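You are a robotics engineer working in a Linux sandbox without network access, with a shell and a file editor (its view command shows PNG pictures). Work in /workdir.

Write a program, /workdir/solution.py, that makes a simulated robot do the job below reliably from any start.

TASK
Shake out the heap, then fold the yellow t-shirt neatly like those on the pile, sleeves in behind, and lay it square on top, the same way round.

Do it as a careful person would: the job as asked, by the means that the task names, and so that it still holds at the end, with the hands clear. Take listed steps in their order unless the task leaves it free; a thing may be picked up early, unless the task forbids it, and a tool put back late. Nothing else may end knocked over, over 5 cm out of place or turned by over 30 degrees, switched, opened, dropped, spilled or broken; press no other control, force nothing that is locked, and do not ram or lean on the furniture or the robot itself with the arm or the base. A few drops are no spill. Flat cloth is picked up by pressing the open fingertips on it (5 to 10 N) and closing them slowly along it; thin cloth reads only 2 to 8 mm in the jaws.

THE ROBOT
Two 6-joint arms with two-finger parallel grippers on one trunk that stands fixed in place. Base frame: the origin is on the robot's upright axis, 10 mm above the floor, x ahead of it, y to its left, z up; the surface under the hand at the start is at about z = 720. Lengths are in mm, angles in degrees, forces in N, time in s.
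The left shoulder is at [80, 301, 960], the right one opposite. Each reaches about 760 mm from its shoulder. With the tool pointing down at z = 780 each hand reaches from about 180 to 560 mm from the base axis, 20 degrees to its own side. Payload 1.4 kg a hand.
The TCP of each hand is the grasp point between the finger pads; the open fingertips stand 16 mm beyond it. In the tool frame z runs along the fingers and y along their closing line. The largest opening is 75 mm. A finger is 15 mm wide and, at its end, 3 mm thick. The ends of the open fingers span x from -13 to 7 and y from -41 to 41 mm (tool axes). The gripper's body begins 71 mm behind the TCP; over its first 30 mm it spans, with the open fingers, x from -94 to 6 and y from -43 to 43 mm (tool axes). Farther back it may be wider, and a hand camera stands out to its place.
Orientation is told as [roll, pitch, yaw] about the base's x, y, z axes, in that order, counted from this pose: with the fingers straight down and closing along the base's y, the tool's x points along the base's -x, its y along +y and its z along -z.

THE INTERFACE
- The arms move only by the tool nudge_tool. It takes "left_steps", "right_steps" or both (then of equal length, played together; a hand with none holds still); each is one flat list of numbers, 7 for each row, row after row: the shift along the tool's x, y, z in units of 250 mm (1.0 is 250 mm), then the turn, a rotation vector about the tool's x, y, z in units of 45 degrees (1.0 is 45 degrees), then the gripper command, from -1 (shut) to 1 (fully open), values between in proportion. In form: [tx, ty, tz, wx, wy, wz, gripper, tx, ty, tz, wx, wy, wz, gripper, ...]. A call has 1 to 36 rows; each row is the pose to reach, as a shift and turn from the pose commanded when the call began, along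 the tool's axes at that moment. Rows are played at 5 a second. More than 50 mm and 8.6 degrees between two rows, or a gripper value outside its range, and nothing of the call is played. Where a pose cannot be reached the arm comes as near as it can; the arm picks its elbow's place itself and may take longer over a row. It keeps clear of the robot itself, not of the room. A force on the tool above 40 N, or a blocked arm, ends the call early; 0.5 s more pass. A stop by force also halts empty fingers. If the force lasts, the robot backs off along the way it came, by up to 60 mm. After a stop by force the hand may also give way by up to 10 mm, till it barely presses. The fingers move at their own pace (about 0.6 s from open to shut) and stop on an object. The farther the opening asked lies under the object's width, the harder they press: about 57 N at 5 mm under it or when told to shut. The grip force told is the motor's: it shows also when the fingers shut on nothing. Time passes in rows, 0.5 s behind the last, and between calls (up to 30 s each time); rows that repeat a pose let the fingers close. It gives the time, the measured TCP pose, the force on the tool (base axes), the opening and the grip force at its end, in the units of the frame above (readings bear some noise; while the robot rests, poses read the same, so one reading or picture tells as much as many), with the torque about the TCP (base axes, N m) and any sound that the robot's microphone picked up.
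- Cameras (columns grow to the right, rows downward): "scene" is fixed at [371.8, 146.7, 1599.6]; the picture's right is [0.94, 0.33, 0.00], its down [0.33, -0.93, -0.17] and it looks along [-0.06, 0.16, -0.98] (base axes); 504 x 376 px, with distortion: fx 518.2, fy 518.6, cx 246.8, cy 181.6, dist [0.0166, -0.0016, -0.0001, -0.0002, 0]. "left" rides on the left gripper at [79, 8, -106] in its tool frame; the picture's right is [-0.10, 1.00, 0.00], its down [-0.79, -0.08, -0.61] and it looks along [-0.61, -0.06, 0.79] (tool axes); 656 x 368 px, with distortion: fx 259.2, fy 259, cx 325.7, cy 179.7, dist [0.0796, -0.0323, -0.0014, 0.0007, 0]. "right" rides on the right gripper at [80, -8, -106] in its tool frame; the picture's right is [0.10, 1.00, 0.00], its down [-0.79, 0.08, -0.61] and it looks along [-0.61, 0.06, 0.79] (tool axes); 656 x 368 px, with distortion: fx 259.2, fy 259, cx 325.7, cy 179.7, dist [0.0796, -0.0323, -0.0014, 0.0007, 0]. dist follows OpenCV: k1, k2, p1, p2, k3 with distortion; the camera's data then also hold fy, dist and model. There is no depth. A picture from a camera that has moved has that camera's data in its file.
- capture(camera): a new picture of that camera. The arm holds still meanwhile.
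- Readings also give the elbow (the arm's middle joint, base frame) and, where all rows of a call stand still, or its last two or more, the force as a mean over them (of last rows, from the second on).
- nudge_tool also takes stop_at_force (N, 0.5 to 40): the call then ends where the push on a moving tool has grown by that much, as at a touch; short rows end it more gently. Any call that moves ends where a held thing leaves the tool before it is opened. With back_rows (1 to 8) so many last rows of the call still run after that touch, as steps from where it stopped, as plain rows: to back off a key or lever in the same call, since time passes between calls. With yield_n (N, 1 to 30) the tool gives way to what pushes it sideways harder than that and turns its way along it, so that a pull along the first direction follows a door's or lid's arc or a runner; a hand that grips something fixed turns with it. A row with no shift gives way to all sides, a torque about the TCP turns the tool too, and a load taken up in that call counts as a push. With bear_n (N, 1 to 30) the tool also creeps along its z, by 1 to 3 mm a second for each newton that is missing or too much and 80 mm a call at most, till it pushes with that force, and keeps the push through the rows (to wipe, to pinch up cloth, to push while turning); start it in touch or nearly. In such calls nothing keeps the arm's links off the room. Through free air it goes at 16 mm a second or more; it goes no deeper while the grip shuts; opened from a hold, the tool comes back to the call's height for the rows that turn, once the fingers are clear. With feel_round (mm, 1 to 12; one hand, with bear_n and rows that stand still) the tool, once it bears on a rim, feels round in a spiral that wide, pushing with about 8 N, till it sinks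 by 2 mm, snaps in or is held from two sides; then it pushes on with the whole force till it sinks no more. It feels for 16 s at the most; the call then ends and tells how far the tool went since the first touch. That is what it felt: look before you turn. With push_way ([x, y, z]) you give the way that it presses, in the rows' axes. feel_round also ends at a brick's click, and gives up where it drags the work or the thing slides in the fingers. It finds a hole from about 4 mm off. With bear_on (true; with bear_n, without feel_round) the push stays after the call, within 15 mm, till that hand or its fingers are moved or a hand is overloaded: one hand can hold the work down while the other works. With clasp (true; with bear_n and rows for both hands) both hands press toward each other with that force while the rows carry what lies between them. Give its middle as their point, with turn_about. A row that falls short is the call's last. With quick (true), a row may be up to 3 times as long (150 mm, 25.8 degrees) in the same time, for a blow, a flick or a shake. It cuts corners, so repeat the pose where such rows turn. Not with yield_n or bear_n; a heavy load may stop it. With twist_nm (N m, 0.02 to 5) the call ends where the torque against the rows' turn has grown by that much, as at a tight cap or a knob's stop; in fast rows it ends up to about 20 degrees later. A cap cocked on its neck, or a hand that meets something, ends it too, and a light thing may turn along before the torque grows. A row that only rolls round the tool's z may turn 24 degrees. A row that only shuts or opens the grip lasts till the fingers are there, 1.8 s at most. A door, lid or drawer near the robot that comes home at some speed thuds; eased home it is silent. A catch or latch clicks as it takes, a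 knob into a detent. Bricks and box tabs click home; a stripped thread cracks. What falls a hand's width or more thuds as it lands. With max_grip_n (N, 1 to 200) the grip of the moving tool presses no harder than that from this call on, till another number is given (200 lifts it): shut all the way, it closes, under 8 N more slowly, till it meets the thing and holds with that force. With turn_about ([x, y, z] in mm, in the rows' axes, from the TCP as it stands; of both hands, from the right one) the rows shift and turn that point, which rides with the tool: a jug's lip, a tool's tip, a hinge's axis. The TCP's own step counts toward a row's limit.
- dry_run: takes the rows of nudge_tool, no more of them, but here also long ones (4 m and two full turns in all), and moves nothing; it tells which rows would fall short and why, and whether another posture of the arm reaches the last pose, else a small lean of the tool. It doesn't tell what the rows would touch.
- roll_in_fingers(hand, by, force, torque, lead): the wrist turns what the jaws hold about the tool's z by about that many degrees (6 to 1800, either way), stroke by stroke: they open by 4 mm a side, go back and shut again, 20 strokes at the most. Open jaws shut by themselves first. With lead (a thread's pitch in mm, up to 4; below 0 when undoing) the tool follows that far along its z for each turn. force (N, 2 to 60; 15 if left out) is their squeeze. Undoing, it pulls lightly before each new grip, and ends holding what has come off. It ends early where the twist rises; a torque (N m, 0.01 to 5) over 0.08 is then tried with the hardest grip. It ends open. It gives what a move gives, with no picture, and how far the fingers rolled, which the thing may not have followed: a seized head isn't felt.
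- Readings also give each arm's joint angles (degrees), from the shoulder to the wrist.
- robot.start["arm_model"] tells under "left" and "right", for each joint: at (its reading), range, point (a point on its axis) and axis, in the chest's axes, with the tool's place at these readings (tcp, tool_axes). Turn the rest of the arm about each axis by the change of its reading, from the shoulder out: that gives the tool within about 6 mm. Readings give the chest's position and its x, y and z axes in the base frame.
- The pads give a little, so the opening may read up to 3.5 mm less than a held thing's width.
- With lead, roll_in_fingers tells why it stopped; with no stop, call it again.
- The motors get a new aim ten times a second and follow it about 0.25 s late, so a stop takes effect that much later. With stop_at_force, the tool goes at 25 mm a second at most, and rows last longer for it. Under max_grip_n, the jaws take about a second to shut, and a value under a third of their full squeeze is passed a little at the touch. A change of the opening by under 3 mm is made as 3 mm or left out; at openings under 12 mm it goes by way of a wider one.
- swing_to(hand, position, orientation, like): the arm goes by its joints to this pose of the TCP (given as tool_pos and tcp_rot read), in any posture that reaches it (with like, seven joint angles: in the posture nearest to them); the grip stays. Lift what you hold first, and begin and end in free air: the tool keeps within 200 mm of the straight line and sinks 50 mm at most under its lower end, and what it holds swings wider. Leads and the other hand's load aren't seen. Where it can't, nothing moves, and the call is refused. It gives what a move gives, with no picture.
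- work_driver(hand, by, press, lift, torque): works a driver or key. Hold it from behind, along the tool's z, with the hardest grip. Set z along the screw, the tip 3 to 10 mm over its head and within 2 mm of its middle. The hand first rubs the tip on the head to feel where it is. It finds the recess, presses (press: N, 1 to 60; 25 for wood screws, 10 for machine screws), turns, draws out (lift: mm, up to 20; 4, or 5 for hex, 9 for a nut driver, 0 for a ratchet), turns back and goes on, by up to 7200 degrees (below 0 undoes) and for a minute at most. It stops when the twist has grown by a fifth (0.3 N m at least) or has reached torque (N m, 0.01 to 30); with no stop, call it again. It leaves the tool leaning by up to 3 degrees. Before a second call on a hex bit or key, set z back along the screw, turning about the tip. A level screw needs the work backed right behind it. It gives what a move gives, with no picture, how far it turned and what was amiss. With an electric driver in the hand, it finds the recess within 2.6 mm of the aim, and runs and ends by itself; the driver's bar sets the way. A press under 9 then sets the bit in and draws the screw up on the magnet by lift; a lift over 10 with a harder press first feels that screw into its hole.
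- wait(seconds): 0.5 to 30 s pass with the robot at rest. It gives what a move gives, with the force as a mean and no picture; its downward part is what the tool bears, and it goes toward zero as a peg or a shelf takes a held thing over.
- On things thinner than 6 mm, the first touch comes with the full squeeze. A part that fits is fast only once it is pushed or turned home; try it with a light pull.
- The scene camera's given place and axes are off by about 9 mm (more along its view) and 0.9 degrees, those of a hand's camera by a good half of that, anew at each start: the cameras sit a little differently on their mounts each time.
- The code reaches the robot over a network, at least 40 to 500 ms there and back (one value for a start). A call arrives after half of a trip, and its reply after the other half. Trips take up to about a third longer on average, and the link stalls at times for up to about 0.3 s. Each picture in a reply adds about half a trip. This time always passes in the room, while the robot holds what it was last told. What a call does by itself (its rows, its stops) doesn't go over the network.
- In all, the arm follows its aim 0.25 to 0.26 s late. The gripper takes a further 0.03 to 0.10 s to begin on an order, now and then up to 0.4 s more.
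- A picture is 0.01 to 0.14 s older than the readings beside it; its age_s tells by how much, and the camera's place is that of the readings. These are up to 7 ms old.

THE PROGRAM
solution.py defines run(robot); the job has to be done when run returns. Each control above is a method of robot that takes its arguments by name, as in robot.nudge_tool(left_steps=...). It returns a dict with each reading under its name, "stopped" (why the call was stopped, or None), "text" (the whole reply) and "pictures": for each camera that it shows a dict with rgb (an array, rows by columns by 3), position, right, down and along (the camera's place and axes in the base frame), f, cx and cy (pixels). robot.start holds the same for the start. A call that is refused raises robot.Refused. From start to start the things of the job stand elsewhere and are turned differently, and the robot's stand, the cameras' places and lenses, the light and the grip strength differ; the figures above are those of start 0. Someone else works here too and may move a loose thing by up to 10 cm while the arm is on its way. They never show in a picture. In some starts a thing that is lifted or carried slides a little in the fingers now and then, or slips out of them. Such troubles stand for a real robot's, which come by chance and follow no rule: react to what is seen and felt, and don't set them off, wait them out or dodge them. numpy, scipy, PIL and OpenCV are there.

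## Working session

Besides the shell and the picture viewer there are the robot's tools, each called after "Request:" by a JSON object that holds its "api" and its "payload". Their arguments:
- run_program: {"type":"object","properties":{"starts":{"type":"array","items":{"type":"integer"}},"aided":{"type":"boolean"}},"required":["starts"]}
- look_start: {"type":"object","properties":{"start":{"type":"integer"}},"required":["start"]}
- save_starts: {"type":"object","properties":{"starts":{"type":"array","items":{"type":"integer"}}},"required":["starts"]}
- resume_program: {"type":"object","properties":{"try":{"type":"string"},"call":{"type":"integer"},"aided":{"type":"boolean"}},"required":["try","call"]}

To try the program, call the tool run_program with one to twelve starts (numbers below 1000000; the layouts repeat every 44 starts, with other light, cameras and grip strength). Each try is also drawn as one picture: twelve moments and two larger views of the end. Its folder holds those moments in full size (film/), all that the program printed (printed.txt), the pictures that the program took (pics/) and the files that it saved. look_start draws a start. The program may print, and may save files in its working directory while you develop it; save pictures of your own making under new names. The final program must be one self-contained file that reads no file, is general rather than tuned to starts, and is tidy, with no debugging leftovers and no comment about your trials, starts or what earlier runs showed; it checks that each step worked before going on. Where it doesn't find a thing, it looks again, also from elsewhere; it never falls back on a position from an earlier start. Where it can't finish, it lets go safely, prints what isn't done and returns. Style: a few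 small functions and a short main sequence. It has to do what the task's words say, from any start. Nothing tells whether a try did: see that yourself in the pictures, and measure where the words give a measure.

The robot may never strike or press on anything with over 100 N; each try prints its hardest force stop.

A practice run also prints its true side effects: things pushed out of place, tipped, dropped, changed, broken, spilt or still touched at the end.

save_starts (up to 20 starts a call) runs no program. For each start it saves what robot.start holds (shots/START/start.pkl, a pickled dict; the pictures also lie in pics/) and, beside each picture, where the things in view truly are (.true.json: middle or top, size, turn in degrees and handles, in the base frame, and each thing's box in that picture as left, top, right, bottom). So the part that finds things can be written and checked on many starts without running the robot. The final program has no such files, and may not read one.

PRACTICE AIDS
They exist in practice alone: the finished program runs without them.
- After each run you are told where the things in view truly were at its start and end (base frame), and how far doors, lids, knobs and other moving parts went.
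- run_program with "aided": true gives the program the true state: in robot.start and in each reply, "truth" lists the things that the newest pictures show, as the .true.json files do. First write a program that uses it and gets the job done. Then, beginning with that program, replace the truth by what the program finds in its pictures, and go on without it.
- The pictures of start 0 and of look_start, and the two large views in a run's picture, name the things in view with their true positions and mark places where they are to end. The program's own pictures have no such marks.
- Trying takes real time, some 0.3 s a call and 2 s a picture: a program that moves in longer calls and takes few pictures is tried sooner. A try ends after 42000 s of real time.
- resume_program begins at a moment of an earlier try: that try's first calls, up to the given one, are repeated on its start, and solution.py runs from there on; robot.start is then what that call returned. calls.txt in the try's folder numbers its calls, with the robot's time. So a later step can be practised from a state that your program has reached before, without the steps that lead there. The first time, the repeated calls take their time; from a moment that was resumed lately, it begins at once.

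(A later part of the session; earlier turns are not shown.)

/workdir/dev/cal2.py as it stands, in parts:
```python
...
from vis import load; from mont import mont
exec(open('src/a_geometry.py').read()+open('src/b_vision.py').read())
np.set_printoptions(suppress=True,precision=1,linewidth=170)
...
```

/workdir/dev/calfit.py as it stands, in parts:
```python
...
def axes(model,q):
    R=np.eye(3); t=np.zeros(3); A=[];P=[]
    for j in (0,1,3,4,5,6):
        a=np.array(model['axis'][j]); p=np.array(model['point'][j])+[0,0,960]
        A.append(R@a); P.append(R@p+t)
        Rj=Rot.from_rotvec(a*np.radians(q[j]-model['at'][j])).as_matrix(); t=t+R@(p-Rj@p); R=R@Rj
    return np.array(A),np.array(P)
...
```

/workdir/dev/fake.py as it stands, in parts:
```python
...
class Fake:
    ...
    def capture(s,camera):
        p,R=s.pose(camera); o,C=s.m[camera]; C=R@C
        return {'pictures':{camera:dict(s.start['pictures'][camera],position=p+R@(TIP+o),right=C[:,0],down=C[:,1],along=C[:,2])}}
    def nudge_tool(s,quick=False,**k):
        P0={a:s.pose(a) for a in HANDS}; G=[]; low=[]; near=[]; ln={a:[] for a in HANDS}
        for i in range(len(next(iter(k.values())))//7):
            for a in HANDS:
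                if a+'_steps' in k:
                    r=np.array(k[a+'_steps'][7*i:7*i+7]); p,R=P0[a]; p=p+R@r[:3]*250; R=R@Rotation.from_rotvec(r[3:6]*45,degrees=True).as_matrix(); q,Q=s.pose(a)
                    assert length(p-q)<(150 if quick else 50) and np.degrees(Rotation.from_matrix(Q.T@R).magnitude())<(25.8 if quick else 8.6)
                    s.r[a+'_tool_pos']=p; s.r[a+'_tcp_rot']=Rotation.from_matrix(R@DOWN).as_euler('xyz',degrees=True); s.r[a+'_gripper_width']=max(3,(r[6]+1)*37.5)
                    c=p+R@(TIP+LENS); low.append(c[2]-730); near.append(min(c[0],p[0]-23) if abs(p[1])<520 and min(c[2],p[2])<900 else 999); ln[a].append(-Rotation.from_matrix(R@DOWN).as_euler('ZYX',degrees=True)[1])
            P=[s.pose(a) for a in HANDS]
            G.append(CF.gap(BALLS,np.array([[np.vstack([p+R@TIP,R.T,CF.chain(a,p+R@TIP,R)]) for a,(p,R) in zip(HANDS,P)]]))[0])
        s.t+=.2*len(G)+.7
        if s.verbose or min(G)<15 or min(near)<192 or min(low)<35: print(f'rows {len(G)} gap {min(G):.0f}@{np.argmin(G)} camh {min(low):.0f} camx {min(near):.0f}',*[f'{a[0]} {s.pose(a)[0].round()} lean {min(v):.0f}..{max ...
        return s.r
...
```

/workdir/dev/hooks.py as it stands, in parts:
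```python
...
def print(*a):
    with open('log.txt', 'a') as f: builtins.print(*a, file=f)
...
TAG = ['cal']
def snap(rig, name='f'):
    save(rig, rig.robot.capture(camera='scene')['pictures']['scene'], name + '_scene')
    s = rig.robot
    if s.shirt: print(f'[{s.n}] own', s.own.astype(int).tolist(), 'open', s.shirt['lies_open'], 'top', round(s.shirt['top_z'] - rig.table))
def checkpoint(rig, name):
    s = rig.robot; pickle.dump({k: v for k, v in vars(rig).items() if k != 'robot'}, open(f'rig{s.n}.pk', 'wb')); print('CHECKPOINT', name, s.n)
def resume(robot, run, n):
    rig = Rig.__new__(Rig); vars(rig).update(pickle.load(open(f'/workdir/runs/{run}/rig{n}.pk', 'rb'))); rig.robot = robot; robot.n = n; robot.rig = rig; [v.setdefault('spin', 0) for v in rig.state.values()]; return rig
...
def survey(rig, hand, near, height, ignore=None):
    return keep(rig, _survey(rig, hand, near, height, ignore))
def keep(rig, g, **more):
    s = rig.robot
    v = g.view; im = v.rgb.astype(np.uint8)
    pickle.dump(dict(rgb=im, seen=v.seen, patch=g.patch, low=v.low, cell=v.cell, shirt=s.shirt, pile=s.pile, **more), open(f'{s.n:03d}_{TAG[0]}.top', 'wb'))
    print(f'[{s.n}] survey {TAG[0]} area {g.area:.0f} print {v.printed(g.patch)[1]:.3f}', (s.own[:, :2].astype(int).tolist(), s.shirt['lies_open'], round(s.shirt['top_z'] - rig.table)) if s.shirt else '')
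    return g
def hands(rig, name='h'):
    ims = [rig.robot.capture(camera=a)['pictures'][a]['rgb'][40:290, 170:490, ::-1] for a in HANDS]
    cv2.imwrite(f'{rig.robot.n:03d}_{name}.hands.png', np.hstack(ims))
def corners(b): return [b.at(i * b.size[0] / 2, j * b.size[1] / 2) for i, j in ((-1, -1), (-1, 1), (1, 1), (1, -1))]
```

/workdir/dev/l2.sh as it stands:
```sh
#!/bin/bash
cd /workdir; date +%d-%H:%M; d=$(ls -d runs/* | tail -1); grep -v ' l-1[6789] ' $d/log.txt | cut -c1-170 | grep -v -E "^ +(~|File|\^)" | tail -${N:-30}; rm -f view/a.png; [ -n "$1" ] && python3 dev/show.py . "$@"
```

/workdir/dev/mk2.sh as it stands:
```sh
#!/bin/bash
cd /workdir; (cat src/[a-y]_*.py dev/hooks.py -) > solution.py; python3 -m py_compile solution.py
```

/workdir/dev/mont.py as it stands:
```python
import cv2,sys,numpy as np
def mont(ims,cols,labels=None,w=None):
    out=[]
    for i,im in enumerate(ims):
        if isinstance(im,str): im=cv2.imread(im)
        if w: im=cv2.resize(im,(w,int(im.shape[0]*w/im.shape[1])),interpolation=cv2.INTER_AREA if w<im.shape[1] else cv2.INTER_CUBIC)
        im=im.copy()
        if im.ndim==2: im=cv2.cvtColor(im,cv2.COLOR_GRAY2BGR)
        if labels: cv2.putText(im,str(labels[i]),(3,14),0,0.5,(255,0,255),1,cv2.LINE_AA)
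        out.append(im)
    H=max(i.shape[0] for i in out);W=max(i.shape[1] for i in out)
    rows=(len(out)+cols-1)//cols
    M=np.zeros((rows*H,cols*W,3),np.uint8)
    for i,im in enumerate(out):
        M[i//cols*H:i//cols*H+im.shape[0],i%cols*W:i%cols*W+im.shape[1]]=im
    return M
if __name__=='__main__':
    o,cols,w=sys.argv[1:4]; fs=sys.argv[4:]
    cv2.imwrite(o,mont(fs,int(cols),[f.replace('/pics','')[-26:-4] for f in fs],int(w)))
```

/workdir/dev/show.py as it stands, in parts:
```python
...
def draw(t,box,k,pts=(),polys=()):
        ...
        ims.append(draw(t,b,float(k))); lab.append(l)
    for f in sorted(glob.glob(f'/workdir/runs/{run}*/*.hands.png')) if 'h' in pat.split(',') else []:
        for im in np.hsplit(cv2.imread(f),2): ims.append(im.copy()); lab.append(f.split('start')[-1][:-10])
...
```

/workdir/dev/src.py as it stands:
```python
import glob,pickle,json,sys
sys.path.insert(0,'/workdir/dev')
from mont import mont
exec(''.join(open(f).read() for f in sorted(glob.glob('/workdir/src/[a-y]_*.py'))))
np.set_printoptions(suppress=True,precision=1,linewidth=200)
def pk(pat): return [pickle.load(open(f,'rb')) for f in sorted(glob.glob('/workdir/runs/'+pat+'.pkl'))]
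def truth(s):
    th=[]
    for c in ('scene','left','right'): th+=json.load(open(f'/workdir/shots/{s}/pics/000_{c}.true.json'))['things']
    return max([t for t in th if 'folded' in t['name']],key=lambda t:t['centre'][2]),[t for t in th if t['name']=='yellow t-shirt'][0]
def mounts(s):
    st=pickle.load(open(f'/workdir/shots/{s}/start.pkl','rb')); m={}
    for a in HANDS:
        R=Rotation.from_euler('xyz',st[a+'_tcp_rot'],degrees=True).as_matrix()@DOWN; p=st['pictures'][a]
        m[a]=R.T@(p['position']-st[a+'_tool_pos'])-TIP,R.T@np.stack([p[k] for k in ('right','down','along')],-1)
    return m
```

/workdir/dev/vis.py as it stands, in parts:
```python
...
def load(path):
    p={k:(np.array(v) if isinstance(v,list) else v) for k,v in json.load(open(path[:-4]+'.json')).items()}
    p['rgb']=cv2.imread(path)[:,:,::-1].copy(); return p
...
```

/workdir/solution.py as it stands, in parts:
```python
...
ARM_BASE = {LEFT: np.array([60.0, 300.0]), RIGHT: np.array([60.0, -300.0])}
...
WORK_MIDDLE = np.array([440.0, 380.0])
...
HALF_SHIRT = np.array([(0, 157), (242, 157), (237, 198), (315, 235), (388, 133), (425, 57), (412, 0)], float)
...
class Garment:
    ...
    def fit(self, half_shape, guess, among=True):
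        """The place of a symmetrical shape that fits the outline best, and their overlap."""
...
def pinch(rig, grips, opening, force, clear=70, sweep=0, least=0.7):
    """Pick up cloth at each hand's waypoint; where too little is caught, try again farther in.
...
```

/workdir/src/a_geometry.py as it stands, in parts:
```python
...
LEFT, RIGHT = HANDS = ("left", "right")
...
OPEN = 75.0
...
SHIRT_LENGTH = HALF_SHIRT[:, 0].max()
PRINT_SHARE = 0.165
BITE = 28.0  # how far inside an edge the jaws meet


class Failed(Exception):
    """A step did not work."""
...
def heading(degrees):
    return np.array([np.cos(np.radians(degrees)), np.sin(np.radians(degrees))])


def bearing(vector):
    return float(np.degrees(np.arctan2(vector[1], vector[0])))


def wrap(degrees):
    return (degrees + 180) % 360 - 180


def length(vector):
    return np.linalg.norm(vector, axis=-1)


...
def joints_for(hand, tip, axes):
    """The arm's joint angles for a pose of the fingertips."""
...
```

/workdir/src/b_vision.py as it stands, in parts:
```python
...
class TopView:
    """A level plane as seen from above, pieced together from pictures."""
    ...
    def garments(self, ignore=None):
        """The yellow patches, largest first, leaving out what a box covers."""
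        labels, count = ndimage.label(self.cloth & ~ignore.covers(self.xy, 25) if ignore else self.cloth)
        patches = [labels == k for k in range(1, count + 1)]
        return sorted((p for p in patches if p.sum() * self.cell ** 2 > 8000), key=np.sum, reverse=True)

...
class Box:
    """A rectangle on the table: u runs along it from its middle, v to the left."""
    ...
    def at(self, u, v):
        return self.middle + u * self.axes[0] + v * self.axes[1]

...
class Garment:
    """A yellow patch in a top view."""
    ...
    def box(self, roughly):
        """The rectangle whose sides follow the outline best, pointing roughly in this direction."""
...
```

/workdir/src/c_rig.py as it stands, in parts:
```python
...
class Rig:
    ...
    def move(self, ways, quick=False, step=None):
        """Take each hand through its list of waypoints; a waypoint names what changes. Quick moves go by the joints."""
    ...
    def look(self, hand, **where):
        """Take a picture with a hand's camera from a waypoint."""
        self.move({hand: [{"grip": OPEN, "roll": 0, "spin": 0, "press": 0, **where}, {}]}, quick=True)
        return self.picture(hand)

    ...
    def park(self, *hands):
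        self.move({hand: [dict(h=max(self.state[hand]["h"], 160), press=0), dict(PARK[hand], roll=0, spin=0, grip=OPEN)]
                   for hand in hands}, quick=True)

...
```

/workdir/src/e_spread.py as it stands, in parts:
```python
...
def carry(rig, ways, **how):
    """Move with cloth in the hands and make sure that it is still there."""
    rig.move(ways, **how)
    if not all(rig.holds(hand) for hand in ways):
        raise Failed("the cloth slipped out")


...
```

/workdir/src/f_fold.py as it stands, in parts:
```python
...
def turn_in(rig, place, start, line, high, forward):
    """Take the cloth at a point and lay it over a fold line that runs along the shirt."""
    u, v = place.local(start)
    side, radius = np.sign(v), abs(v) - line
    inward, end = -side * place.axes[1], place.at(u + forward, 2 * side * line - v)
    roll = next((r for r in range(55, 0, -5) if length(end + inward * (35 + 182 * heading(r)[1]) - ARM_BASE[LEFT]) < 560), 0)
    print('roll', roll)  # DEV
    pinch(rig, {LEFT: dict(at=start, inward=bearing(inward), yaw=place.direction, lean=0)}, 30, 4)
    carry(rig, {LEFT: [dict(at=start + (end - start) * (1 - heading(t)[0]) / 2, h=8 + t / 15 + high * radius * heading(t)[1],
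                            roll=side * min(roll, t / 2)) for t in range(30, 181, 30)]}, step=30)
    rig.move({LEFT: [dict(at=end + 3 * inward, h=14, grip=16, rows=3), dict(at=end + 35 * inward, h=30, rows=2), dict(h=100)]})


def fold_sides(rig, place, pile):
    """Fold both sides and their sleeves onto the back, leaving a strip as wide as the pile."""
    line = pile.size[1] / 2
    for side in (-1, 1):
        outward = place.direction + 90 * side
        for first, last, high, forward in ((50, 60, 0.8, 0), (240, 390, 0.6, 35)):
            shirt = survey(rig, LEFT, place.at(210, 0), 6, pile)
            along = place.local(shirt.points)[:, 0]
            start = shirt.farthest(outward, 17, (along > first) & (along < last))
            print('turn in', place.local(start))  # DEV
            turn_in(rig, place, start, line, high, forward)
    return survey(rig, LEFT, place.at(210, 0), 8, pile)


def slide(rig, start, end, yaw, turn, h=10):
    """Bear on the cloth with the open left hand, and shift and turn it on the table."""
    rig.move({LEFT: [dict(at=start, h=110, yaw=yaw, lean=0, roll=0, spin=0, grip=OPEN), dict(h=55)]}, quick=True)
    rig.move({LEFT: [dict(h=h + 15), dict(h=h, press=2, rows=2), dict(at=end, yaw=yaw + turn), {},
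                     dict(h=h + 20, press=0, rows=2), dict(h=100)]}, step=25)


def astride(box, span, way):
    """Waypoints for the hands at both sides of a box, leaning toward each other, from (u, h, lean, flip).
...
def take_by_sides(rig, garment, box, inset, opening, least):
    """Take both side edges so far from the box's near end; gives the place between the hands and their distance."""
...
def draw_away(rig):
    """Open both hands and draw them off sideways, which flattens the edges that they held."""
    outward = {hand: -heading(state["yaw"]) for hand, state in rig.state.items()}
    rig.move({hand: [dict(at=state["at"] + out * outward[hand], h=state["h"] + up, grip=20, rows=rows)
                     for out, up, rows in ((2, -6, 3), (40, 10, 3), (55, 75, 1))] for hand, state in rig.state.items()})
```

```bash
cd /workdir; dev/l2.sh sd,h 4 1.1 160 150
```

```text
04-04:18
[190] survey cal area 73152 print 0.000 ([[303, 289], [295, 331], [595, 299], [601, 322], [704, 321]], 0.5, 43)
[191 t=284 w=5] L [288 365  46] l-0 e[-5  0 -3] g65.8 R [294 229  52] l2 e[-5 -5 -1] g65.5 
[192 t=288 w=31] L [292 353  10] l-1 e[-2 -1 -2] g4.9 R [300 242   8] l0 e[ 2 -3 -4] g4.1 
[193 t=293 w=76] L [243 351 237] l-34 e[ 1 -1 -1] g4.6 R [248 244 233] l45 e[ 0  1 -6] g3.8 
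[194] survey sd area 38720 print 0.032 ([[277, 276], [255, 342], [369, 315], [371, 343], [477, 337]], 0.3, 268)
collar [473.  341.4] 1.0240800391787879
[195 t=298 w=124] L [443 397  37] l-28 e[1 2 1] g4.6 R [441 287  37] l1 e[-3  1  5] g3.8 
[197 t=304 w=143] R [ 296 -480  241] l10 e[ 6  0 -1] g75.1 
[201] survey sd area 40656 print 0.000 ([[461, 283], [465, 406], [376, 314], [376, 347], [479, 330]], 0.27, 46)
[365.  343.8] -1.9401668090927826 [207.  193.4]
CHECKPOINT packet 201
[202 t=311 w=148] L [374 344  59] l-0 e[9 0 4] g75.1 
[203 t=319 w=316] L [381 300  12] l-0 e[-1  1  1] g75.1 
[204 t=321 w=363] L [383 300  98] l-0 e[-2  0 -2] g75.1 
[210] survey sd area 40028 print 0.000 ([[409, 381], [298, 351], [405, 292], [372, 281], [361, 386]], 0.27, 46)
200.0 [361.6 277.7] 193.79064342628308 [190.4 208.8]
CHECKPOINT twisted 210
[211 t=331 w=372] L [362 280  53] l0 e[ 1  3 -2] g75.1 
[212 t=334 w=423] L [384 299  98] l-0 e[-1 -1 -3] g75.1 
[216] survey sd area 39696 print 0.000 ([[418, 392], [303, 360], [417, 303], [383, 292], [370, 395]], 0.27, 46)
-5.169707768911392 [372.6 288.5] 195.07411881522 [190.5 206.2]
CHECKPOINT twisted 216
```

View /workdir/view/a.png

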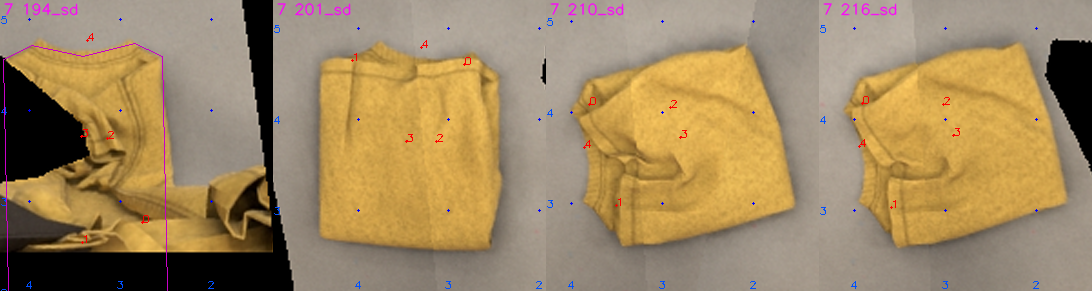

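```bash
cd /workdir
cat >> src/f_fold.py <<'E'


def swing(rig, box, side, turn, arm=72, pivot=80, h=6):
    """Bear on one side of the packet and lead it round, so that it turns about a point beyond its middle."""
    start = box.direction + side
    centre = box.middle - pivot * heading(start)
    yaw = wrap(2 * (start + turn / 2)) / 2 - turn / 2
    rig.move({LEFT: [dict(at=box.middle + arm * heading(start), h=110, yaw=yaw, lean=0, roll=0, spin=0, grip=OPEN), dict(h=55)]}, quick=True)
    rig.move({LEFT: [dict(h=h + 15), dict(h=h, press=2, rows=3),
                     *[dict(at=centre + (pivot + arm) * heading(start + t), yaw=yaw + t) for t in np.linspace(0, turn, 9)[1:]], {},
                     dict(h=h + 20, press=0, rows=2), dict(h=100)]}, step=25)
E
dev/mk2.sh <<'E'
def main(robot):
    rig = resume(robot, '053_start7', 201); pile = Box(*rig.pb); b=Box(*rig.sb); TAG[0]='sd'
    swing(rig, b, 180, 170)
    b = survey(rig, LEFT, np.array([500,330]), 15, pile).box(150); print(b.middle, b.direction, b.size)
    rig.sb=(b.middle, b.direction, b.size); checkpoint(rig, 'twisted')
E
```

```text
(no output)
```

Request:
{"api": "resume_program", "payload": {"try": "053_start7", "call": 201, "aided": true}}

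```text
start 7: the program ran to its end; ended at 325 s after 6 calls; force stops 0; side effects: none; picture: runs/054_start7/film.png
truly, at the start (base frame, mm): yellow t-shirt middle [401.0, 321.0, 771.0], its own corners (two of the hem, then the upper outer ends) [[406.0, 242.0, 741.0], [397.0, 314.0, 741.0], [499.0, 371.0, 741.0], [324.0, 266.0, 741.0]], the middle of its top edge [423.0, 405.0, 745.0], 20% lying open; folded yellow t-shirt middle [319.0, -70.0, 771.0], turned -103.0 degrees; folded yellow t-shirt middle [329.0, -70.0, 750.0], turned -105.0 degrees
truly, at the end (base frame, mm): yellow t-shirt middle [567.0, 350.0, 753.0], its own corners (two of the hem, then the upper outer ends) [[582.0, 460.0, 746.0], [470.0, 405.0, 752.0], [593.0, 370.0, 761.0], [562.0, 355.0, 750.0]], the middle of its top edge [531.0, 454.0, 742.0], 28% lying open
```

```bash
cd /workdir; dev/l2.sh sd,h 4 1.1 160 150
```

```text
04-04:28
[202 t=312 w=2] L [296 346  59] l0 e[3 0 4] g75.1 
[203 t=320 w=159] L [592 310  98] l-1 e[-1  1 -4] g75.1 
[207] survey sd area 40392 print 0.000 ([[582, 460], [470, 405], [593, 370], [562, 355], [531, 454]], 0.28, 45)
[554.3 349.7] 116.24602726182864 [205.3 194.5]
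CHECKPOINT twisted 207
```

View /workdir/view/a.png

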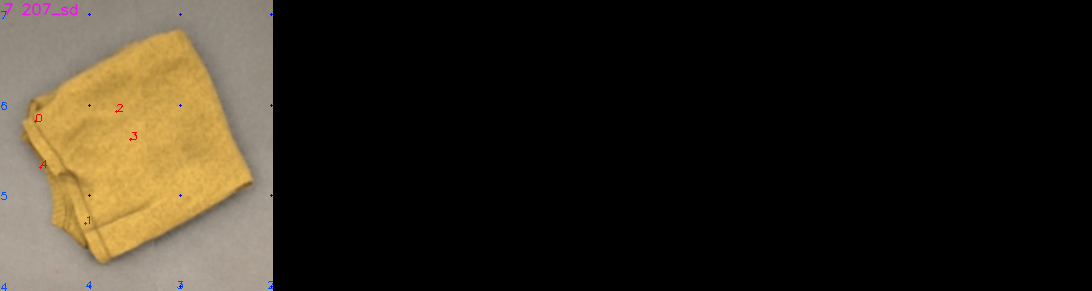

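```bash
cd /workdir
python3 - <<'E'
s=open('src/f_fold.py').read()
s=s[:s.index("def swing(")]+'''def turn_round(rig, packet, pile):
    """Tow the packet by one end and the other until its collar points toward the robot."""
    for end, goal in ((1, (400, 540)), (-1, (540, 330)), *((1, (320, 295)), (-1, (465, 290))) * 3):
        start = packet.at(72 * end, 0)
        askew = wrap(bearing(end * (goal - start)) - packet.direction)
        turn = askew - 2 * bearing(heading(askew / 2) * [np.exp(length(goal - start) / TRAIL), 1])
        slide(rig, start, goal, wrap(2 * packet.direction + turn) / 2 - turn / 2, turn, 6)
        shirt = survey(rig, LEFT, np.array(goal), 15, pile)
        print('tow', round(packet.direction + turn), end=' ') if 0 else 0  # DEV
        expected, packet = packet.direction + turn, shirt.box(packet.direction + turn)
        print('tow', round(expected), packet.middle, round(packet.direction), packet.size)  # DEV
        if abs(packet.direction - 176) < 14 and length(packet.at(72, 0) - (320, 295)) < 25:
            return shirt, packet
    raise Failed("the folded shirt could not be turned round")
'''
open('src/f_fold.py','w').write(s)
s=open('src/a_geometry.py').read()
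s=s.replace("PRINT_SHARE = 0.165\n","PRINT_SHARE = 0.165\nTRAIL = 180.0  # a folded shirt that is towed follows like a trailer of this length\n")
open('src/a_geometry.py','w').write(s)
E
dev/mk2.sh <<'E'
def main(robot):
    rig = resume(robot, '053_start7', 201); pile = Box(*rig.pb); b=Box(*rig.sb); TAG[0]='sd'
    g, b = turn_round(rig, b, pile)
    rig.sb=(b.middle, b.direction, b.size); checkpoint(rig, 'twisted')
E
```

```text
(no output)
```

Request:
{"api": "resume_program", "payload": {"try": "053_start7", "call": 201, "aided": true}}

```text
start 7: the program ran to its end; ended at 346 s after 20 calls; force stops 0; side effects: none; picture: runs/055_start7/film.png
truly, at the start (base frame, mm): yellow t-shirt middle [401.0, 321.0, 771.0], its own corners (two of the hem, then the upper outer ends) [[406.0, 242.0, 741.0], [397.0, 314.0, 741.0], [499.0, 371.0, 741.0], [324.0, 266.0, 741.0]], the middle of its top edge [423.0, 405.0, 745.0], 20% lying open; folded yellow t-shirt middle [319.0, -70.0, 771.0], turned -103.0 degrees; folded yellow t-shirt middle [329.0, -70.0, 750.0], turned -105.0 degrees
truly, at the end (base frame, mm): yellow t-shirt middle [406.0, 306.0, 753.0], its own corners (two of the hem, then the upper outer ends) [[315.0, 371.0, 746.0], [311.0, 243.0, 750.0], [399.0, 337.0, 761.0], [399.0, 305.0, 750.0]], the middle of its top edge [298.0, 323.0, 741.0], 29% lying open; folded yellow t-shirt middle [319.0, -70.0, 771.0], turned -103.0 degrees
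```

```bash
cd /workdir; dev/l2.sh sd,h 4 1.1 160 150
```

```text
04-04:34
[202 t=311 w=1] L [440 342  59] l0 e[3 1 4] g75.1 
[203 t=316 w=87] L [400 537  97] l-1 e[ 0 -3 -3] g75.1 
[207] survey sd area 41172 print 0.000 ([[469, 504], [366, 579], [394, 453], [367, 471], [439, 545]], 0.29, 45)
tow 56 [357.5 468.9] 55 [207.6 195.8]
[208 t=323 w=92] L [318 410  56] l0 e[2 0 1] g75.1 
[209 t=328 w=179] L [541 331  96] l0 e[ 1  1 -4] g75.1 
[215] survey sd area 41680 print 0.000 ([[525, 504], [411, 449], [535, 413], [506, 399], [475, 497]], 0.29, 43)
tow 122 [496.8 393.3] 116 [211.3 194.9]
[216 t=337 w=187] L [466 453  59] l-0 e[ 2 -5  4] g75.1 
[217 t=342 w=260] L [319 294 100] l-0 e[-1 -1  0] g75.1 
[221] survey sd area 41028 print 0.000 ([[315, 371], [311, 243], [399, 337], [399, 305], [298, 323]], 0.29, 44)
tow 181 [390.8 298.5] 178 [206.3 196.1]
CHECKPOINT twisted 221
```

View /workdir/view/a.png

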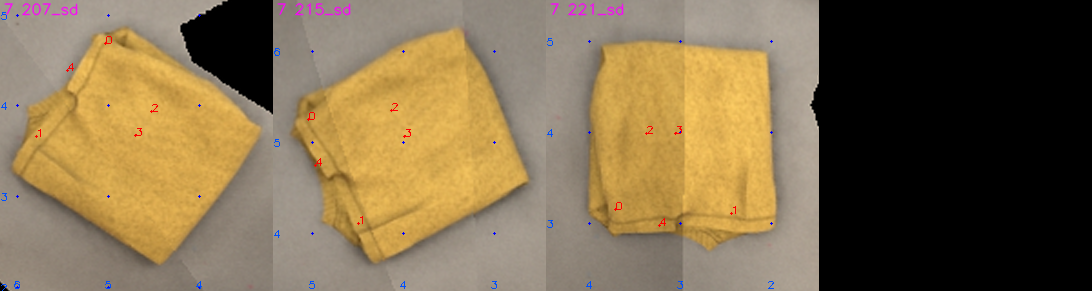

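```bash
cd /workdir
sed -i "/if 0 else 0/d" src/f_fold.py
cat >> src/f_fold.py <<'E'


def lay_on_pile(rig, shirt, packet, pile, top):
    """Lift the packet by its shoulders and lay it on the pile, fold first, which turns it face up."""
    inset = 25
    held, span = take_by_sides(rig, shirt, Box(packet.middle, packet.direction - 180, packet.size), inset, 72, 4.5)
    hands(rig)  # DEV
    hang = packet.size[0] - inset
    foot = Box(pile.at(-packet.size[0] / 2, 0), pile.direction)
    carry(rig, astride(held, span, [(25, 70, 35, 35), (70, 150, 40, 65), (90, top + hang + 50, 45, 90)]), step=22)
    carry(rig, astride(foot, span, [(25, top + hang + 50, 45, 90), (10, top + hang + 25, 45, 90)]), step=22)
    snap(rig, 'up'); hands(rig)  # DEV
    way = [(0.05, 1, 90), (0.25, 0.88, 110), (0.55, 0.62, 135), (0.82, 0.33, 165), (0.95, 0.2, 180), (1, 0.17, 180)]
    carry(rig, astride(foot, span, [(u * hang, top + h * hang, 45, flip) for u, h, flip in way]), step=22)
    draw_away(rig)
E
python3 dev/fake.py <<'E'
hands=snap=lambda *a:print([joints_for(h,*rig.command[h]).round() for h in HANDS])
class G: pass
rig.park(LEFT,RIGHT)
b=Box((390,298),178,(206,196)); g=G(); g.points=np.array([b.at(u,v) for u in range(-103,103,2) for v in (-95,95)])
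lay_on_pile(rig,g,b,Box((319,-70),-13,(212,180)),42)
hands()
E
dev/mk2.sh <<'E'
def main(robot):
    rig = resume(robot, '055_start7', 221); pile = Box(*rig.pb); b=Box(*rig.sb)
    g = survey(rig, LEFT, b.middle, 15, pile); TAG[0]='sd'; print(rig.pb, rig.ph)
    lay_on_pile(rig, g, b, pile, rig.ph); rig.park(LEFT)
    v = TopView([rig.look(RIGHT, at=(pile.middle[0]+10, pile.middle[1]), h=330, yaw=0, lean=-12)], rig.table+60, pile.middle-200, pile.middle+200, 1.0)
    g = keep(rig, Garment(v, v.garments()[0]), polys=[corners(pile)]); b = g.box(pile.direction); print(b.middle, b.direction, b.size)
    rig.look(RIGHT, at=pile.at(0,-150), h=170, yaw=pile.direction+90, lean=35)
E
```

```text
rows 7 gap 193@0 camh 328 camx 999 l [227. 635. 967.] lean -0..10 r [ 284. -480.  987.] lean -0..10
rows 12 gap 89@11 camh 171 camx 233 l [312. 378. 796.] lean -0..10 r [312. 223. 798.] lean 0..10
rows 17 gap 75@13 camh 93 camx 230 l [311. 370. 758.] lean -1..-0 r [313. 230. 758.] lean -0..1
rows 17 gap 66@13 camh 84 camx 229 l [311. 362. 758.] lean -1..-0 r [313. 238. 758.] lean -0..2
rows 18 gap 58@13 camh 75 camx 228 l [311. 354. 758.] lean -1..-0 r [313. 246. 757.] lean -0..2Traceback (most recent call last):
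  File "/workdir/dev/fake.py", line 31, in <module>
    if __name__=='__main__': exec(sys.stdin.read())
                             ~~~~^^^^^^^^^^^^^^^^^^
  File "<string>", line 5, in <module>
  File "<string>", line 790, in lay_on_pile
  File "<string>", line 736, in take_by_sides
  File "<string>", line 550, in pinch
Failed: the cloth was not caught
```

```bash
cd /workdir; sed -i 's/=max(3,(r\[6\]/=max(7,(r[6]/' dev/fake.py
python3 dev/fake.py <<'E'
hands=snap=lambda *a:print([joints_for(h,*rig.command[h]).round() for h in HANDS])
class G: pass
rig.park(LEFT,RIGHT)
b=Box((390,298),178,(206,196)); g=G(); g.points=np.array([b.at(u,v) for u in range(-103,103,2) for v in (-95,95)])
lay_on_pile(rig,g,b,Box((319,-70),-13,(212,180)),42)
hands()
E
```

```text
rows 7 gap 193@0 camh 328 camx 999 l [227. 635. 967.] lean -0..10 r [ 284. -480.  987.] lean -0..10
rows 12 gap 89@11 camh 171 camx 233 l [312. 378. 796.] lean -0..10 r [312. 223. 798.] lean 0..10
rows 17 gap 75@13 camh 93 camx 230 l [311. 370. 758.] lean -1..-0 r [313. 230. 758.] lean -0..1
[array([ 17.,  30., 110.,  43.,  -8., -19.]), array([ 67.,  75.,  23.,  71.,   4., 110.])]
rows 20 gap 95@0 camh 139 camx 238 l [ 402.  371. 1024.] lean -42..-1 r [ 398.  216. 1018.] lean 1..54
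rows 24 gap 131@4 camh 283 camx 999 l [245.  25. 998.] lean -45..-37 r [ 210. -127.  994.] lean 45..50
[array([-31.,  -6., 111.,  58., -42., 110.]), array([ 34., -36., 119.,  61.,  29.,  33.])]
[array([-31.,  -6., 111.,  58., -42., 110.]), array([ 34., -36., 119.,  61.,  29.,  33.])]
rows 16 gap 134@1 camh 159 camx 215 l [412. -13. 823.] lean -45..-45 r [ 374. -163.  814.] lean -0..45
rows 8 gap 137@0 camh 159 camx 268 l [425.  40. 900.] lean -45..-43 r [ 362. -217.  896.] lean -0..0
[array([-16.,  36.,  81.,  60., -45., 110.]), array([ -7.,  17., 103.,  55.,  45.,  -8.])]
```

Request:
{"api": "resume_program", "payload": {"try": "055_start7", "call": 221, "aided": true}}

```text
start 7: the program ran to its end; ended at 385 s after 20 calls; force stops 0; side effects: none; picture: runs/056_start7/film.png
truly, at the start (base frame, mm): yellow t-shirt middle [401.0, 321.0, 771.0], its own corners (two of the hem, then the upper outer ends) [[406.0, 242.0, 741.0], [397.0, 314.0, 741.0], [499.0, 371.0, 741.0], [324.0, 266.0, 741.0]], the middle of its top edge [423.0, 405.0, 745.0], 20% lying open; folded yellow t-shirt middle [319.0, -70.0, 771.0], turned -103.0 degrees; folded yellow t-shirt middle [329.0, -70.0, 750.0], turned -105.0 degrees
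truly, at the end (base frame, mm): yellow t-shirt middle [330.0, -66.0, 798.0], its own corners (two of the hem, then the upper outer ends) [[423.0, -35.0, 810.0], [402.0, -131.0, 792.0], [331.0, -42.0, 786.0], [315.0, -66.0, 807.0]], the middle of its top edge [420.0, -65.0, 807.0], 25% lying open; folded yellow t-shirt middle [319.0, -70.0, 771.0], turned -103.0 degrees; folded yellow t-shirt middle [329.0, -70.0, 750.0], turned -105.0 degrees
```

```bash
cd /workdir; d=$(ls -d runs/* | tail -1); python3 -c "
import cv2,glob
f=sorted(glob.glob('$d/*sd_right.png'))
if f: cv2.imwrite('$d/999.hand.png',cv2.imread(f[-1])[0:260,160:500])"; dev/l2.sh sd,h 3 1 150 150
```

```text
04-04:43
[225] survey cal area 41024 print 0.000 ([[315, 371], [311, 243], [399, 337], [399, 305], [298, 323]], 0.29, 44)
(array([300.6, -70. ]), np.float64(-12.94596864864241), array([212.9, 179.3])) 40.663704268459014
[226 t=353 w=6] L [319 381  54] l-0 e[4 1 4] g71.9 R [311 209  38] l1 e[  1  -7 -14] g71.9 
[227 t=358 w=45] L [313 365  14] l-1 e[-2 -7  2] g8.4 R [313 230  14] l-0 e[3 6 2] g6.1 
[230 t=364 w=119] L [402 362 280] l-43 e[-3 -8  1] g7.8 R [396 231 283] l55 e[-5  9  3] g5.8 
[231 t=370 w=173] L [226  19 260] l-46 e[-1 -4  6] g7.5 R [ 198 -113  260] l47 e[4 8 6] g5.8 
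[232] own [[233, 12, 997], [208, -88, 1011], [258, -26, 903], [228, -41, 909], [196, -23, 999]] open 0.1 top 299
[235 t=375 w=229] L [388 -21  83] l-46 e[-6 -6  4] g7.5 R [ 358 -152   75] l1 e[-2  8  4] g6.1 
[236 t=378 w=249] L [403  39 153] l-44 e[-3  1 -2] g20.0 R [ 345 -210  150] l-1 e[-3  3 -4] g20.0 
[237 t=380 w=250] L [227 643 215] l10 e[-4  3 -6] g74.8 
[238 t=382 w=251] R [311 -69 323] l21 e[  1   1 -11] g75.1 
[239] survey sd area 11093 print 0.000 ([[423, -35], [402, -131], [331, -42], [315, -66], [420, -65]], 0.25, 89)
[381.8 -64.9] 13.501336753539755 [ 65.8 185.3]
[240 t=384 w=253] R [ 267 -215  173] l35 e[ 0  1 -3] g75.1 
```

View /workdir/view/a.png

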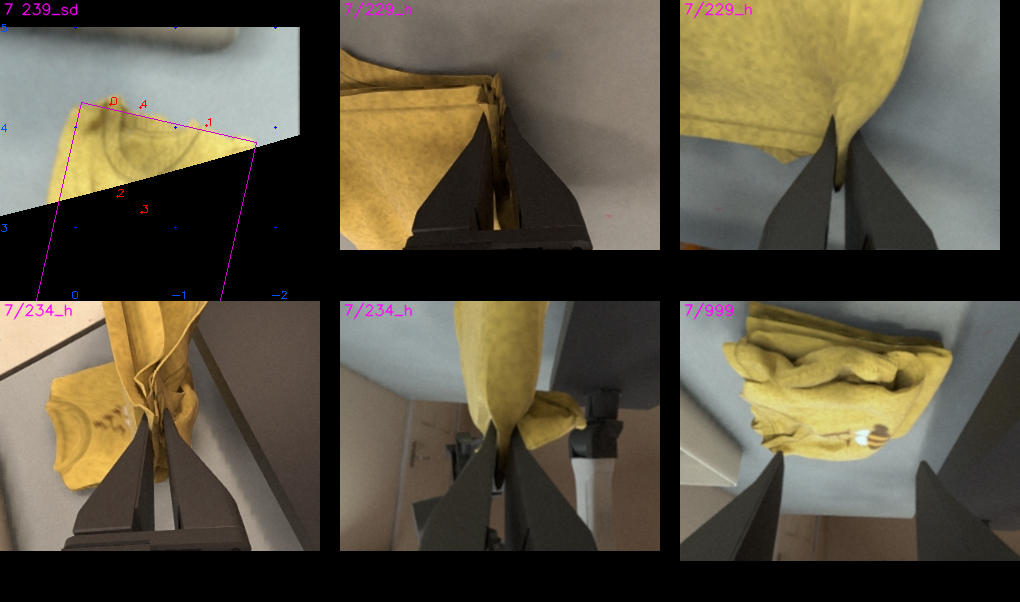

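```bash
cd /workdir; ls runs/056_start7/film; python3 -c "
import cv2
im=cv2.imread('runs/056_start7/film.png'); print(im.shape)
import glob
for f in sorted(glob.glob('runs/056_start7/film/*'))[-3:]: print(f,cv2.imread(f).shape)
H=im.shape[0]; cv2.imwrite('view/a.png',im[int(H*.58):])"
```

```text
00_309s.png
01_309s.png
02_328s.png
03_328s.png
04_346s.png
05_346s.png
06_370s.png
07_370s.png
08_370s.png
09_370s.png
10_385s.png
11_385s.png
(1000, 1280, 3)
runs/056_start7/film/09_370s.png (400, 640, 3)
runs/056_start7/film/10_385s.png (400, 640, 3)
runs/056_start7/film/11_385s.png (400, 640, 3)
```

View /workdir/view/a.png

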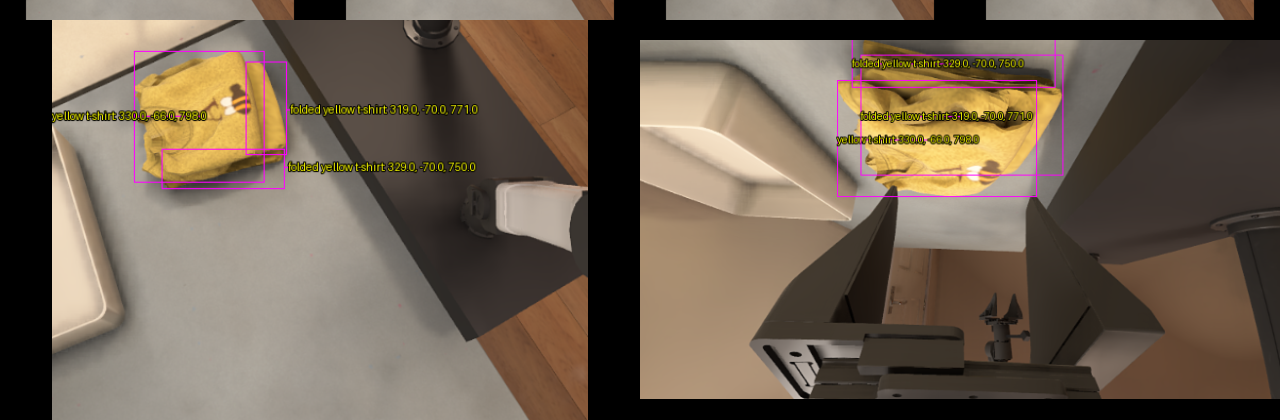

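```bash
cd /workdir; grep -E "roll|turn in" runs/037_start7/log.txt; tail -8 runs/037_start7/solution.py; python3 - <<'E'
s=open('src/f_fold.py').read()
old=s[s.index("    side, radius = np.sign(v)"):s.index("def fold_sides")]
new='''    side, radius = np.sign(v), abs(v) - line
    inward, end = -side * place.axes[1], place.at(u + forward, side * (2 * line + 10) - v)
    roll = next((r for r in range(45, 0, -5) if length(end + inward * (45 + 182 * heading(r)[1]) - ARM_BASE[LEFT]) < 560), 0)
    print('roll', roll)  # DEV
    pinch(rig, {LEFT: dict(at=start, inward=bearing(inward), yaw=place.direction, lean=0, roll=-8 * side)}, 44, 3, sweep=10)
    hands(rig, [LEFT])  # DEV
    carry(rig, {LEFT: [dict(at=start + (end - start) * (1 - heading(t)[0]) / 2, h=8 + t / 15 + high * radius * heading(t)[1],
                            roll=side * min(roll, t / 3)) for t in range(30, 181, 30)]}, step=30)
    rig.move({LEFT: [dict(at=end + 3 * inward, h=16, grip=16, rows=3), dict(at=end + 45 * inward, h=26, rows=3), dict(h=100)]})


'''
s=s.replace(old,new).replace("line = pile.size[1] / 2\n","line = pile.size[1] / 2 - 4\n")
open('src/f_fold.py','w').write(s)
s=open('dev/hooks.py').read()
old=s[s.index("def hands("):s.index("def corners(")]
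new='''def hands(rig, which=HANDS):
    for a in which: im = rig.robot.capture(camera=a)['pictures'][a]['rgb'][70:270, 200:460, ::-1]; cv2.imwrite(f'{rig.robot.n:03d}_{a[0]}.hand.png', im)
'''
open('dev/hooks.py','w').write(s.replace(old,new))
s=open('dev/show.py').read()
s=s[:s.index("    for f in sorted(glob.glob(f'/workdir/runs/{run}*/*.hands.png'))")]+'''    M=[mont(ims,int(cols),lab)] if ims else []
    fs=sorted(glob.glob(f'/workdir/runs/{run}'+('' if 'start' in run else '*')+'/*.hand.png')) if 'h' in pat.split(',') else []
    if fs: M.append(mont(fs,max(4,M[0].shape[1]//260) if M else int(cols),[f.split('start')[-1][:-9] for f in fs]))
    if M: W=max(m.shape[1] for m in M); cv2.imwrite('/workdir/view/a.png',np.vstack([np.pad(m,((0,0),(0,W-m.shape[1]),(0,0))) for m in M]))
'''
open('dev/show.py','w').write(s)
E
dev/mk2.sh <<'E'
def main(robot):
    rig = resume(robot, '035_start7', 119); pile = Box(*rig.pb)
    g = survey(rig, LEFT, WORK_MIDDLE, 4, pile); TAG[0]='sd'
    place, o = g.fit(HALF_SHIRT, Box(g.points.mean(0) - [212, 0], 0)); print(place.middle, place.direction, o)
    b = fold_sides(rig, place, pile).box(0); print(b.middle, b.direction, b.size)
    rig.sb=(b.middle, b.direction, b.size); checkpoint(rig, 'strip')
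E
```

```text
turn in [  51.5 -142.6]
roll 55
turn in [ 271.8 -204.9]
roll 25
turn in [ 57.4 145.8]
roll 55
turn in [268.3 183.2]
roll 55
    pickle.dump(dict(rgb=im, seen=v.seen, patch=g.patch, low=v.low, cell=v.cell, shirt=s.shirt, pile=s.pile), open(f'{s.n:03d}_{TAG[0]}.top', 'wb'))
    print(f'[{s.n}] survey {TAG[0]} area {g.area:.0f} print {v.printed(g.patch)[1]:.3f}', (s.own[:, :2].astype(int).tolist(), s.shirt['lies_open'], round(s.shirt['top_z'] - rig.table)) if s.shirt else '')
    return g
def main(robot):
    rig = resume(robot, '035_start7', 119); pile = Box(*rig.pb); TAG[0]='sd'
    strip = fold_sides(rig, Box((247.5,416.3),-2), pile)
    b = strip.box(0); print(b.middle, b.direction, b.size)
    checkpoint(rig, 'strip')
```

Request:
{"api": "resume_program", "payload": {"try": "035_start7", "call": 119, "aided": true}}

```text
start 7: the program ran to its end; ended at 270 s after 64 calls; force stops 0; side effects: none; picture: runs/057_start7/film.png
truly, at the start (base frame, mm): yellow t-shirt middle [401.0, 321.0, 771.0], its own corners (two of the hem, then the upper outer ends) [[406.0, 242.0, 741.0], [397.0, 314.0, 741.0], [499.0, 371.0, 741.0], [324.0, 266.0, 741.0]], the middle of its top edge [423.0, 405.0, 745.0], 20% lying open; folded yellow t-shirt middle [319.0, -70.0, 771.0], turned -103.0 degrees; folded yellow t-shirt middle [329.0, -70.0, 750.0], turned -105.0 degrees
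truly, at the end (base frame, mm): yellow t-shirt middle [469.0, 414.0, 747.0], its own corners (two of the hem, then the upper outer ends) [[251.0, 381.0, 757.0], [262.0, 457.0, 766.0], [563.0, 410.0, 767.0], [549.0, 412.0, 747.0]], the middle of its top edge [666.0, 410.0, 742.0], 56% lying open
```

```bash
cd /workdir; N=40 dev/l2.sh sd,h 5 2 200 700 170 690 | grep -v -E "g(4[34]|1[56])\."
```

```text
04-04:51
[129] survey cal area 143028 print 0.000 ([[250, 266], [261, 569], [563, 610], [573, 194], [672, 413]], 0.94, 31)
[247.7 417.1] -1.875617465665288 0.9447156258773938
[139] survey sd area 142328 print 0.000 ([[250, 266], [261, 569], [563, 610], [573, 194], [672, 413]], 0.94, 31)
turn in [  53.1 -143.5]
roll 45
[141 t=192 w=32] L [296 271  11] l-0 e[ 0 -1 -1] g1.7 
[143 t=196 w=50] L [299 377  22] l-0 e[0 0 2] g1.7 
[152] survey sd area 128044 print 0.000 ([[256, 375], [261, 569], [563, 610], [533, 204], [667, 408]], 0.85, 32)
turn in [ 275.2 -206.2]
roll 20
[154 t=214 w=74] L [521 194  28] l1 e[ 5 -8 16] g0.0 
[155 t=218 w=85] L [524 203  25] l2 e[ 7 -7 13] g0.0 
[156 t=223 w=104] L [520 210  21] l1 e[ 3 -8 10] g0.9 
[158 t=227 w=127] L [560 432  25] l13 e[2 0 3] g0.9 
[165] survey sd area 112832 print 0.000 ([[257, 376], [261, 569], [563, 610], [551, 416], [667, 409]], 0.75, 32)
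turn in [ 59.6 144.9]
roll 45
[167 t=242 w=155] L [311 562  10] l-0 e[-1  2 -2] g2.3 
[169 t=246 w=172] L [310 452  22] l1 e[1 0 2] g2.3 
[174] survey sd area 95836 print 0.000 ([[251, 381], [258, 463], [528, 605], [550, 417], [666, 411]], 0.63, 30)
turn in [268.5 183.8]
roll 45
[176 t=259 w=199] L [521 594  12] l19 e[-1  2 -3] g2.3 
[178 t=263 w=218] L [553 405  20] l1 e[2 1 0] g2.3 
[183] survey sd area 84144 print 0.000 ([[251, 381], [262, 457], [563, 410], [549, 412], [666, 410]], 0.56, 36)
[447.9 408.7] -1.197199084005516 [414.4 202.3]
CHECKPOINT strip 183
```

View /workdir/view/a.png

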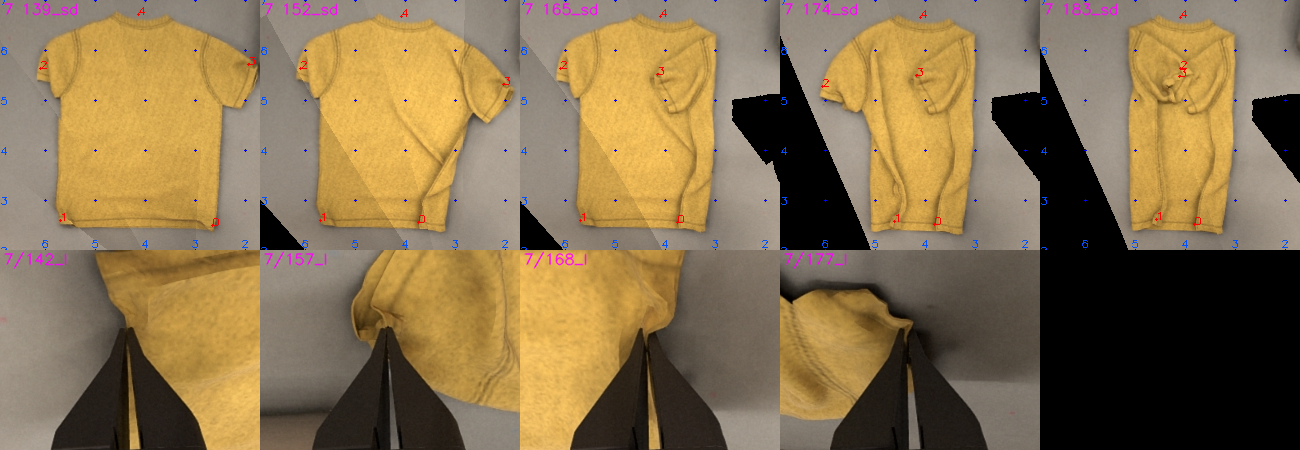

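```bash
cd /workdir; python3 - <<'E'
import json,glob,numpy as np,cv2
im=np.full((520,760,3),255,np.uint8)
px=lambda q:(int((700-q[1])/1.5),int((900-q[0])/1.5))
for x in range(200,900,100): cv2.line(im,px((x,700)),px((x,-450)),(225,225,225)); cv2.putText(im,str(x),px((x,700)),0,.4,(0,0,0))
for y in range(-400,700,100): cv2.line(im,px((100,y)),px((900,y)),(225,225,225)); cv2.putText(im,str(y),px((130,y)),0,.4,(0,0,0))
for n in range(20):
    T={}
    for f in glob.glob(f'shots/{n}/**/*.true.json',recursive=True):
        d=json.load(open(f)); d=d if isinstance(d,list) else d.get('things',d)
        for t in d:
            if 'basket' in t['name'] or 'folded' in t['name']: 
                if t['name'] not in T or t['centre'][2]>T[t['name']]['centre'][2]: T[t['name']]=t
    o=f'{n}'
    for k,t in T.items():
        if n==2: print(t)
        a=np.radians(t.get('yaw',t.get('turn',t.get('yaw_deg',0)))); R=np.array([[np.cos(a),np.sin(a)],[-np.sin(a),np.cos(a)]])
        P=np.array(t['centre'][:2])+np.array([[-1,-1],[-1,1],[1,1],[1,-1]])*np.array(t['size'][:2])/2@R
        cv2.polylines(im,[np.array([px(p) for p in P])],True,(200,0,0) if 'basket' in k else (0,160,200))
        q=P[np.argmax(P@[-1,1])]; cv2.putText(im,str(n),px(q),0,.4,(0,0,255))
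cv2.imwrite('view/a.png',im)
E
```

```text
{'name': 'folded yellow t-shirt', 'centre': [338.0, -150.0, 764.0], 'size': [189.0, 229.0, 21.0], 'yaw': -115.0, 'tilt': 0, 'foot_top_z': [754.0, 775.0], 'box': [371, 126, 479, 251]}
```

View /workdir/view/a.png

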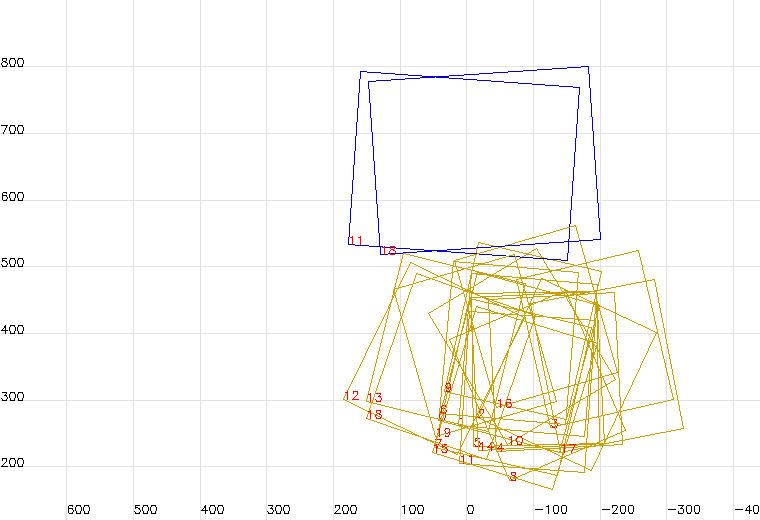

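```bash
cd /workdir; cat > /tmp/bk.py <<'E'
exec(open('/workdir/dev/src.py').read())
import glob,sys; sys.path.insert(0,'/workdir/dev')
from show import draw; from mont import mont
ims=[];lab=[]
for d in sorted(glob.glob('runs/035_*'),key=lambda d:int(d.split('start')[1])):
    P=[pickle.load(open(f,'rb')) for f in sorted(glob.glob(d+'/*.pkl'))]
    zt=P[-1]['zt']; P=[p for p in P[25:36] if p['place'][2]>1150]
    v=TopView(P,zt+85,cell=4.0)
    ims.append(draw(dict(rgb=v.rgb.astype(np.uint8),cell=4,low=v.low),(150,850,-100,850),3.6)); lab.append(d[-2:])
cv2.imwrite('view/a.png',mont(ims,4,lab))
E
python3 /tmp/bk.py
```

```text
(no output)
```

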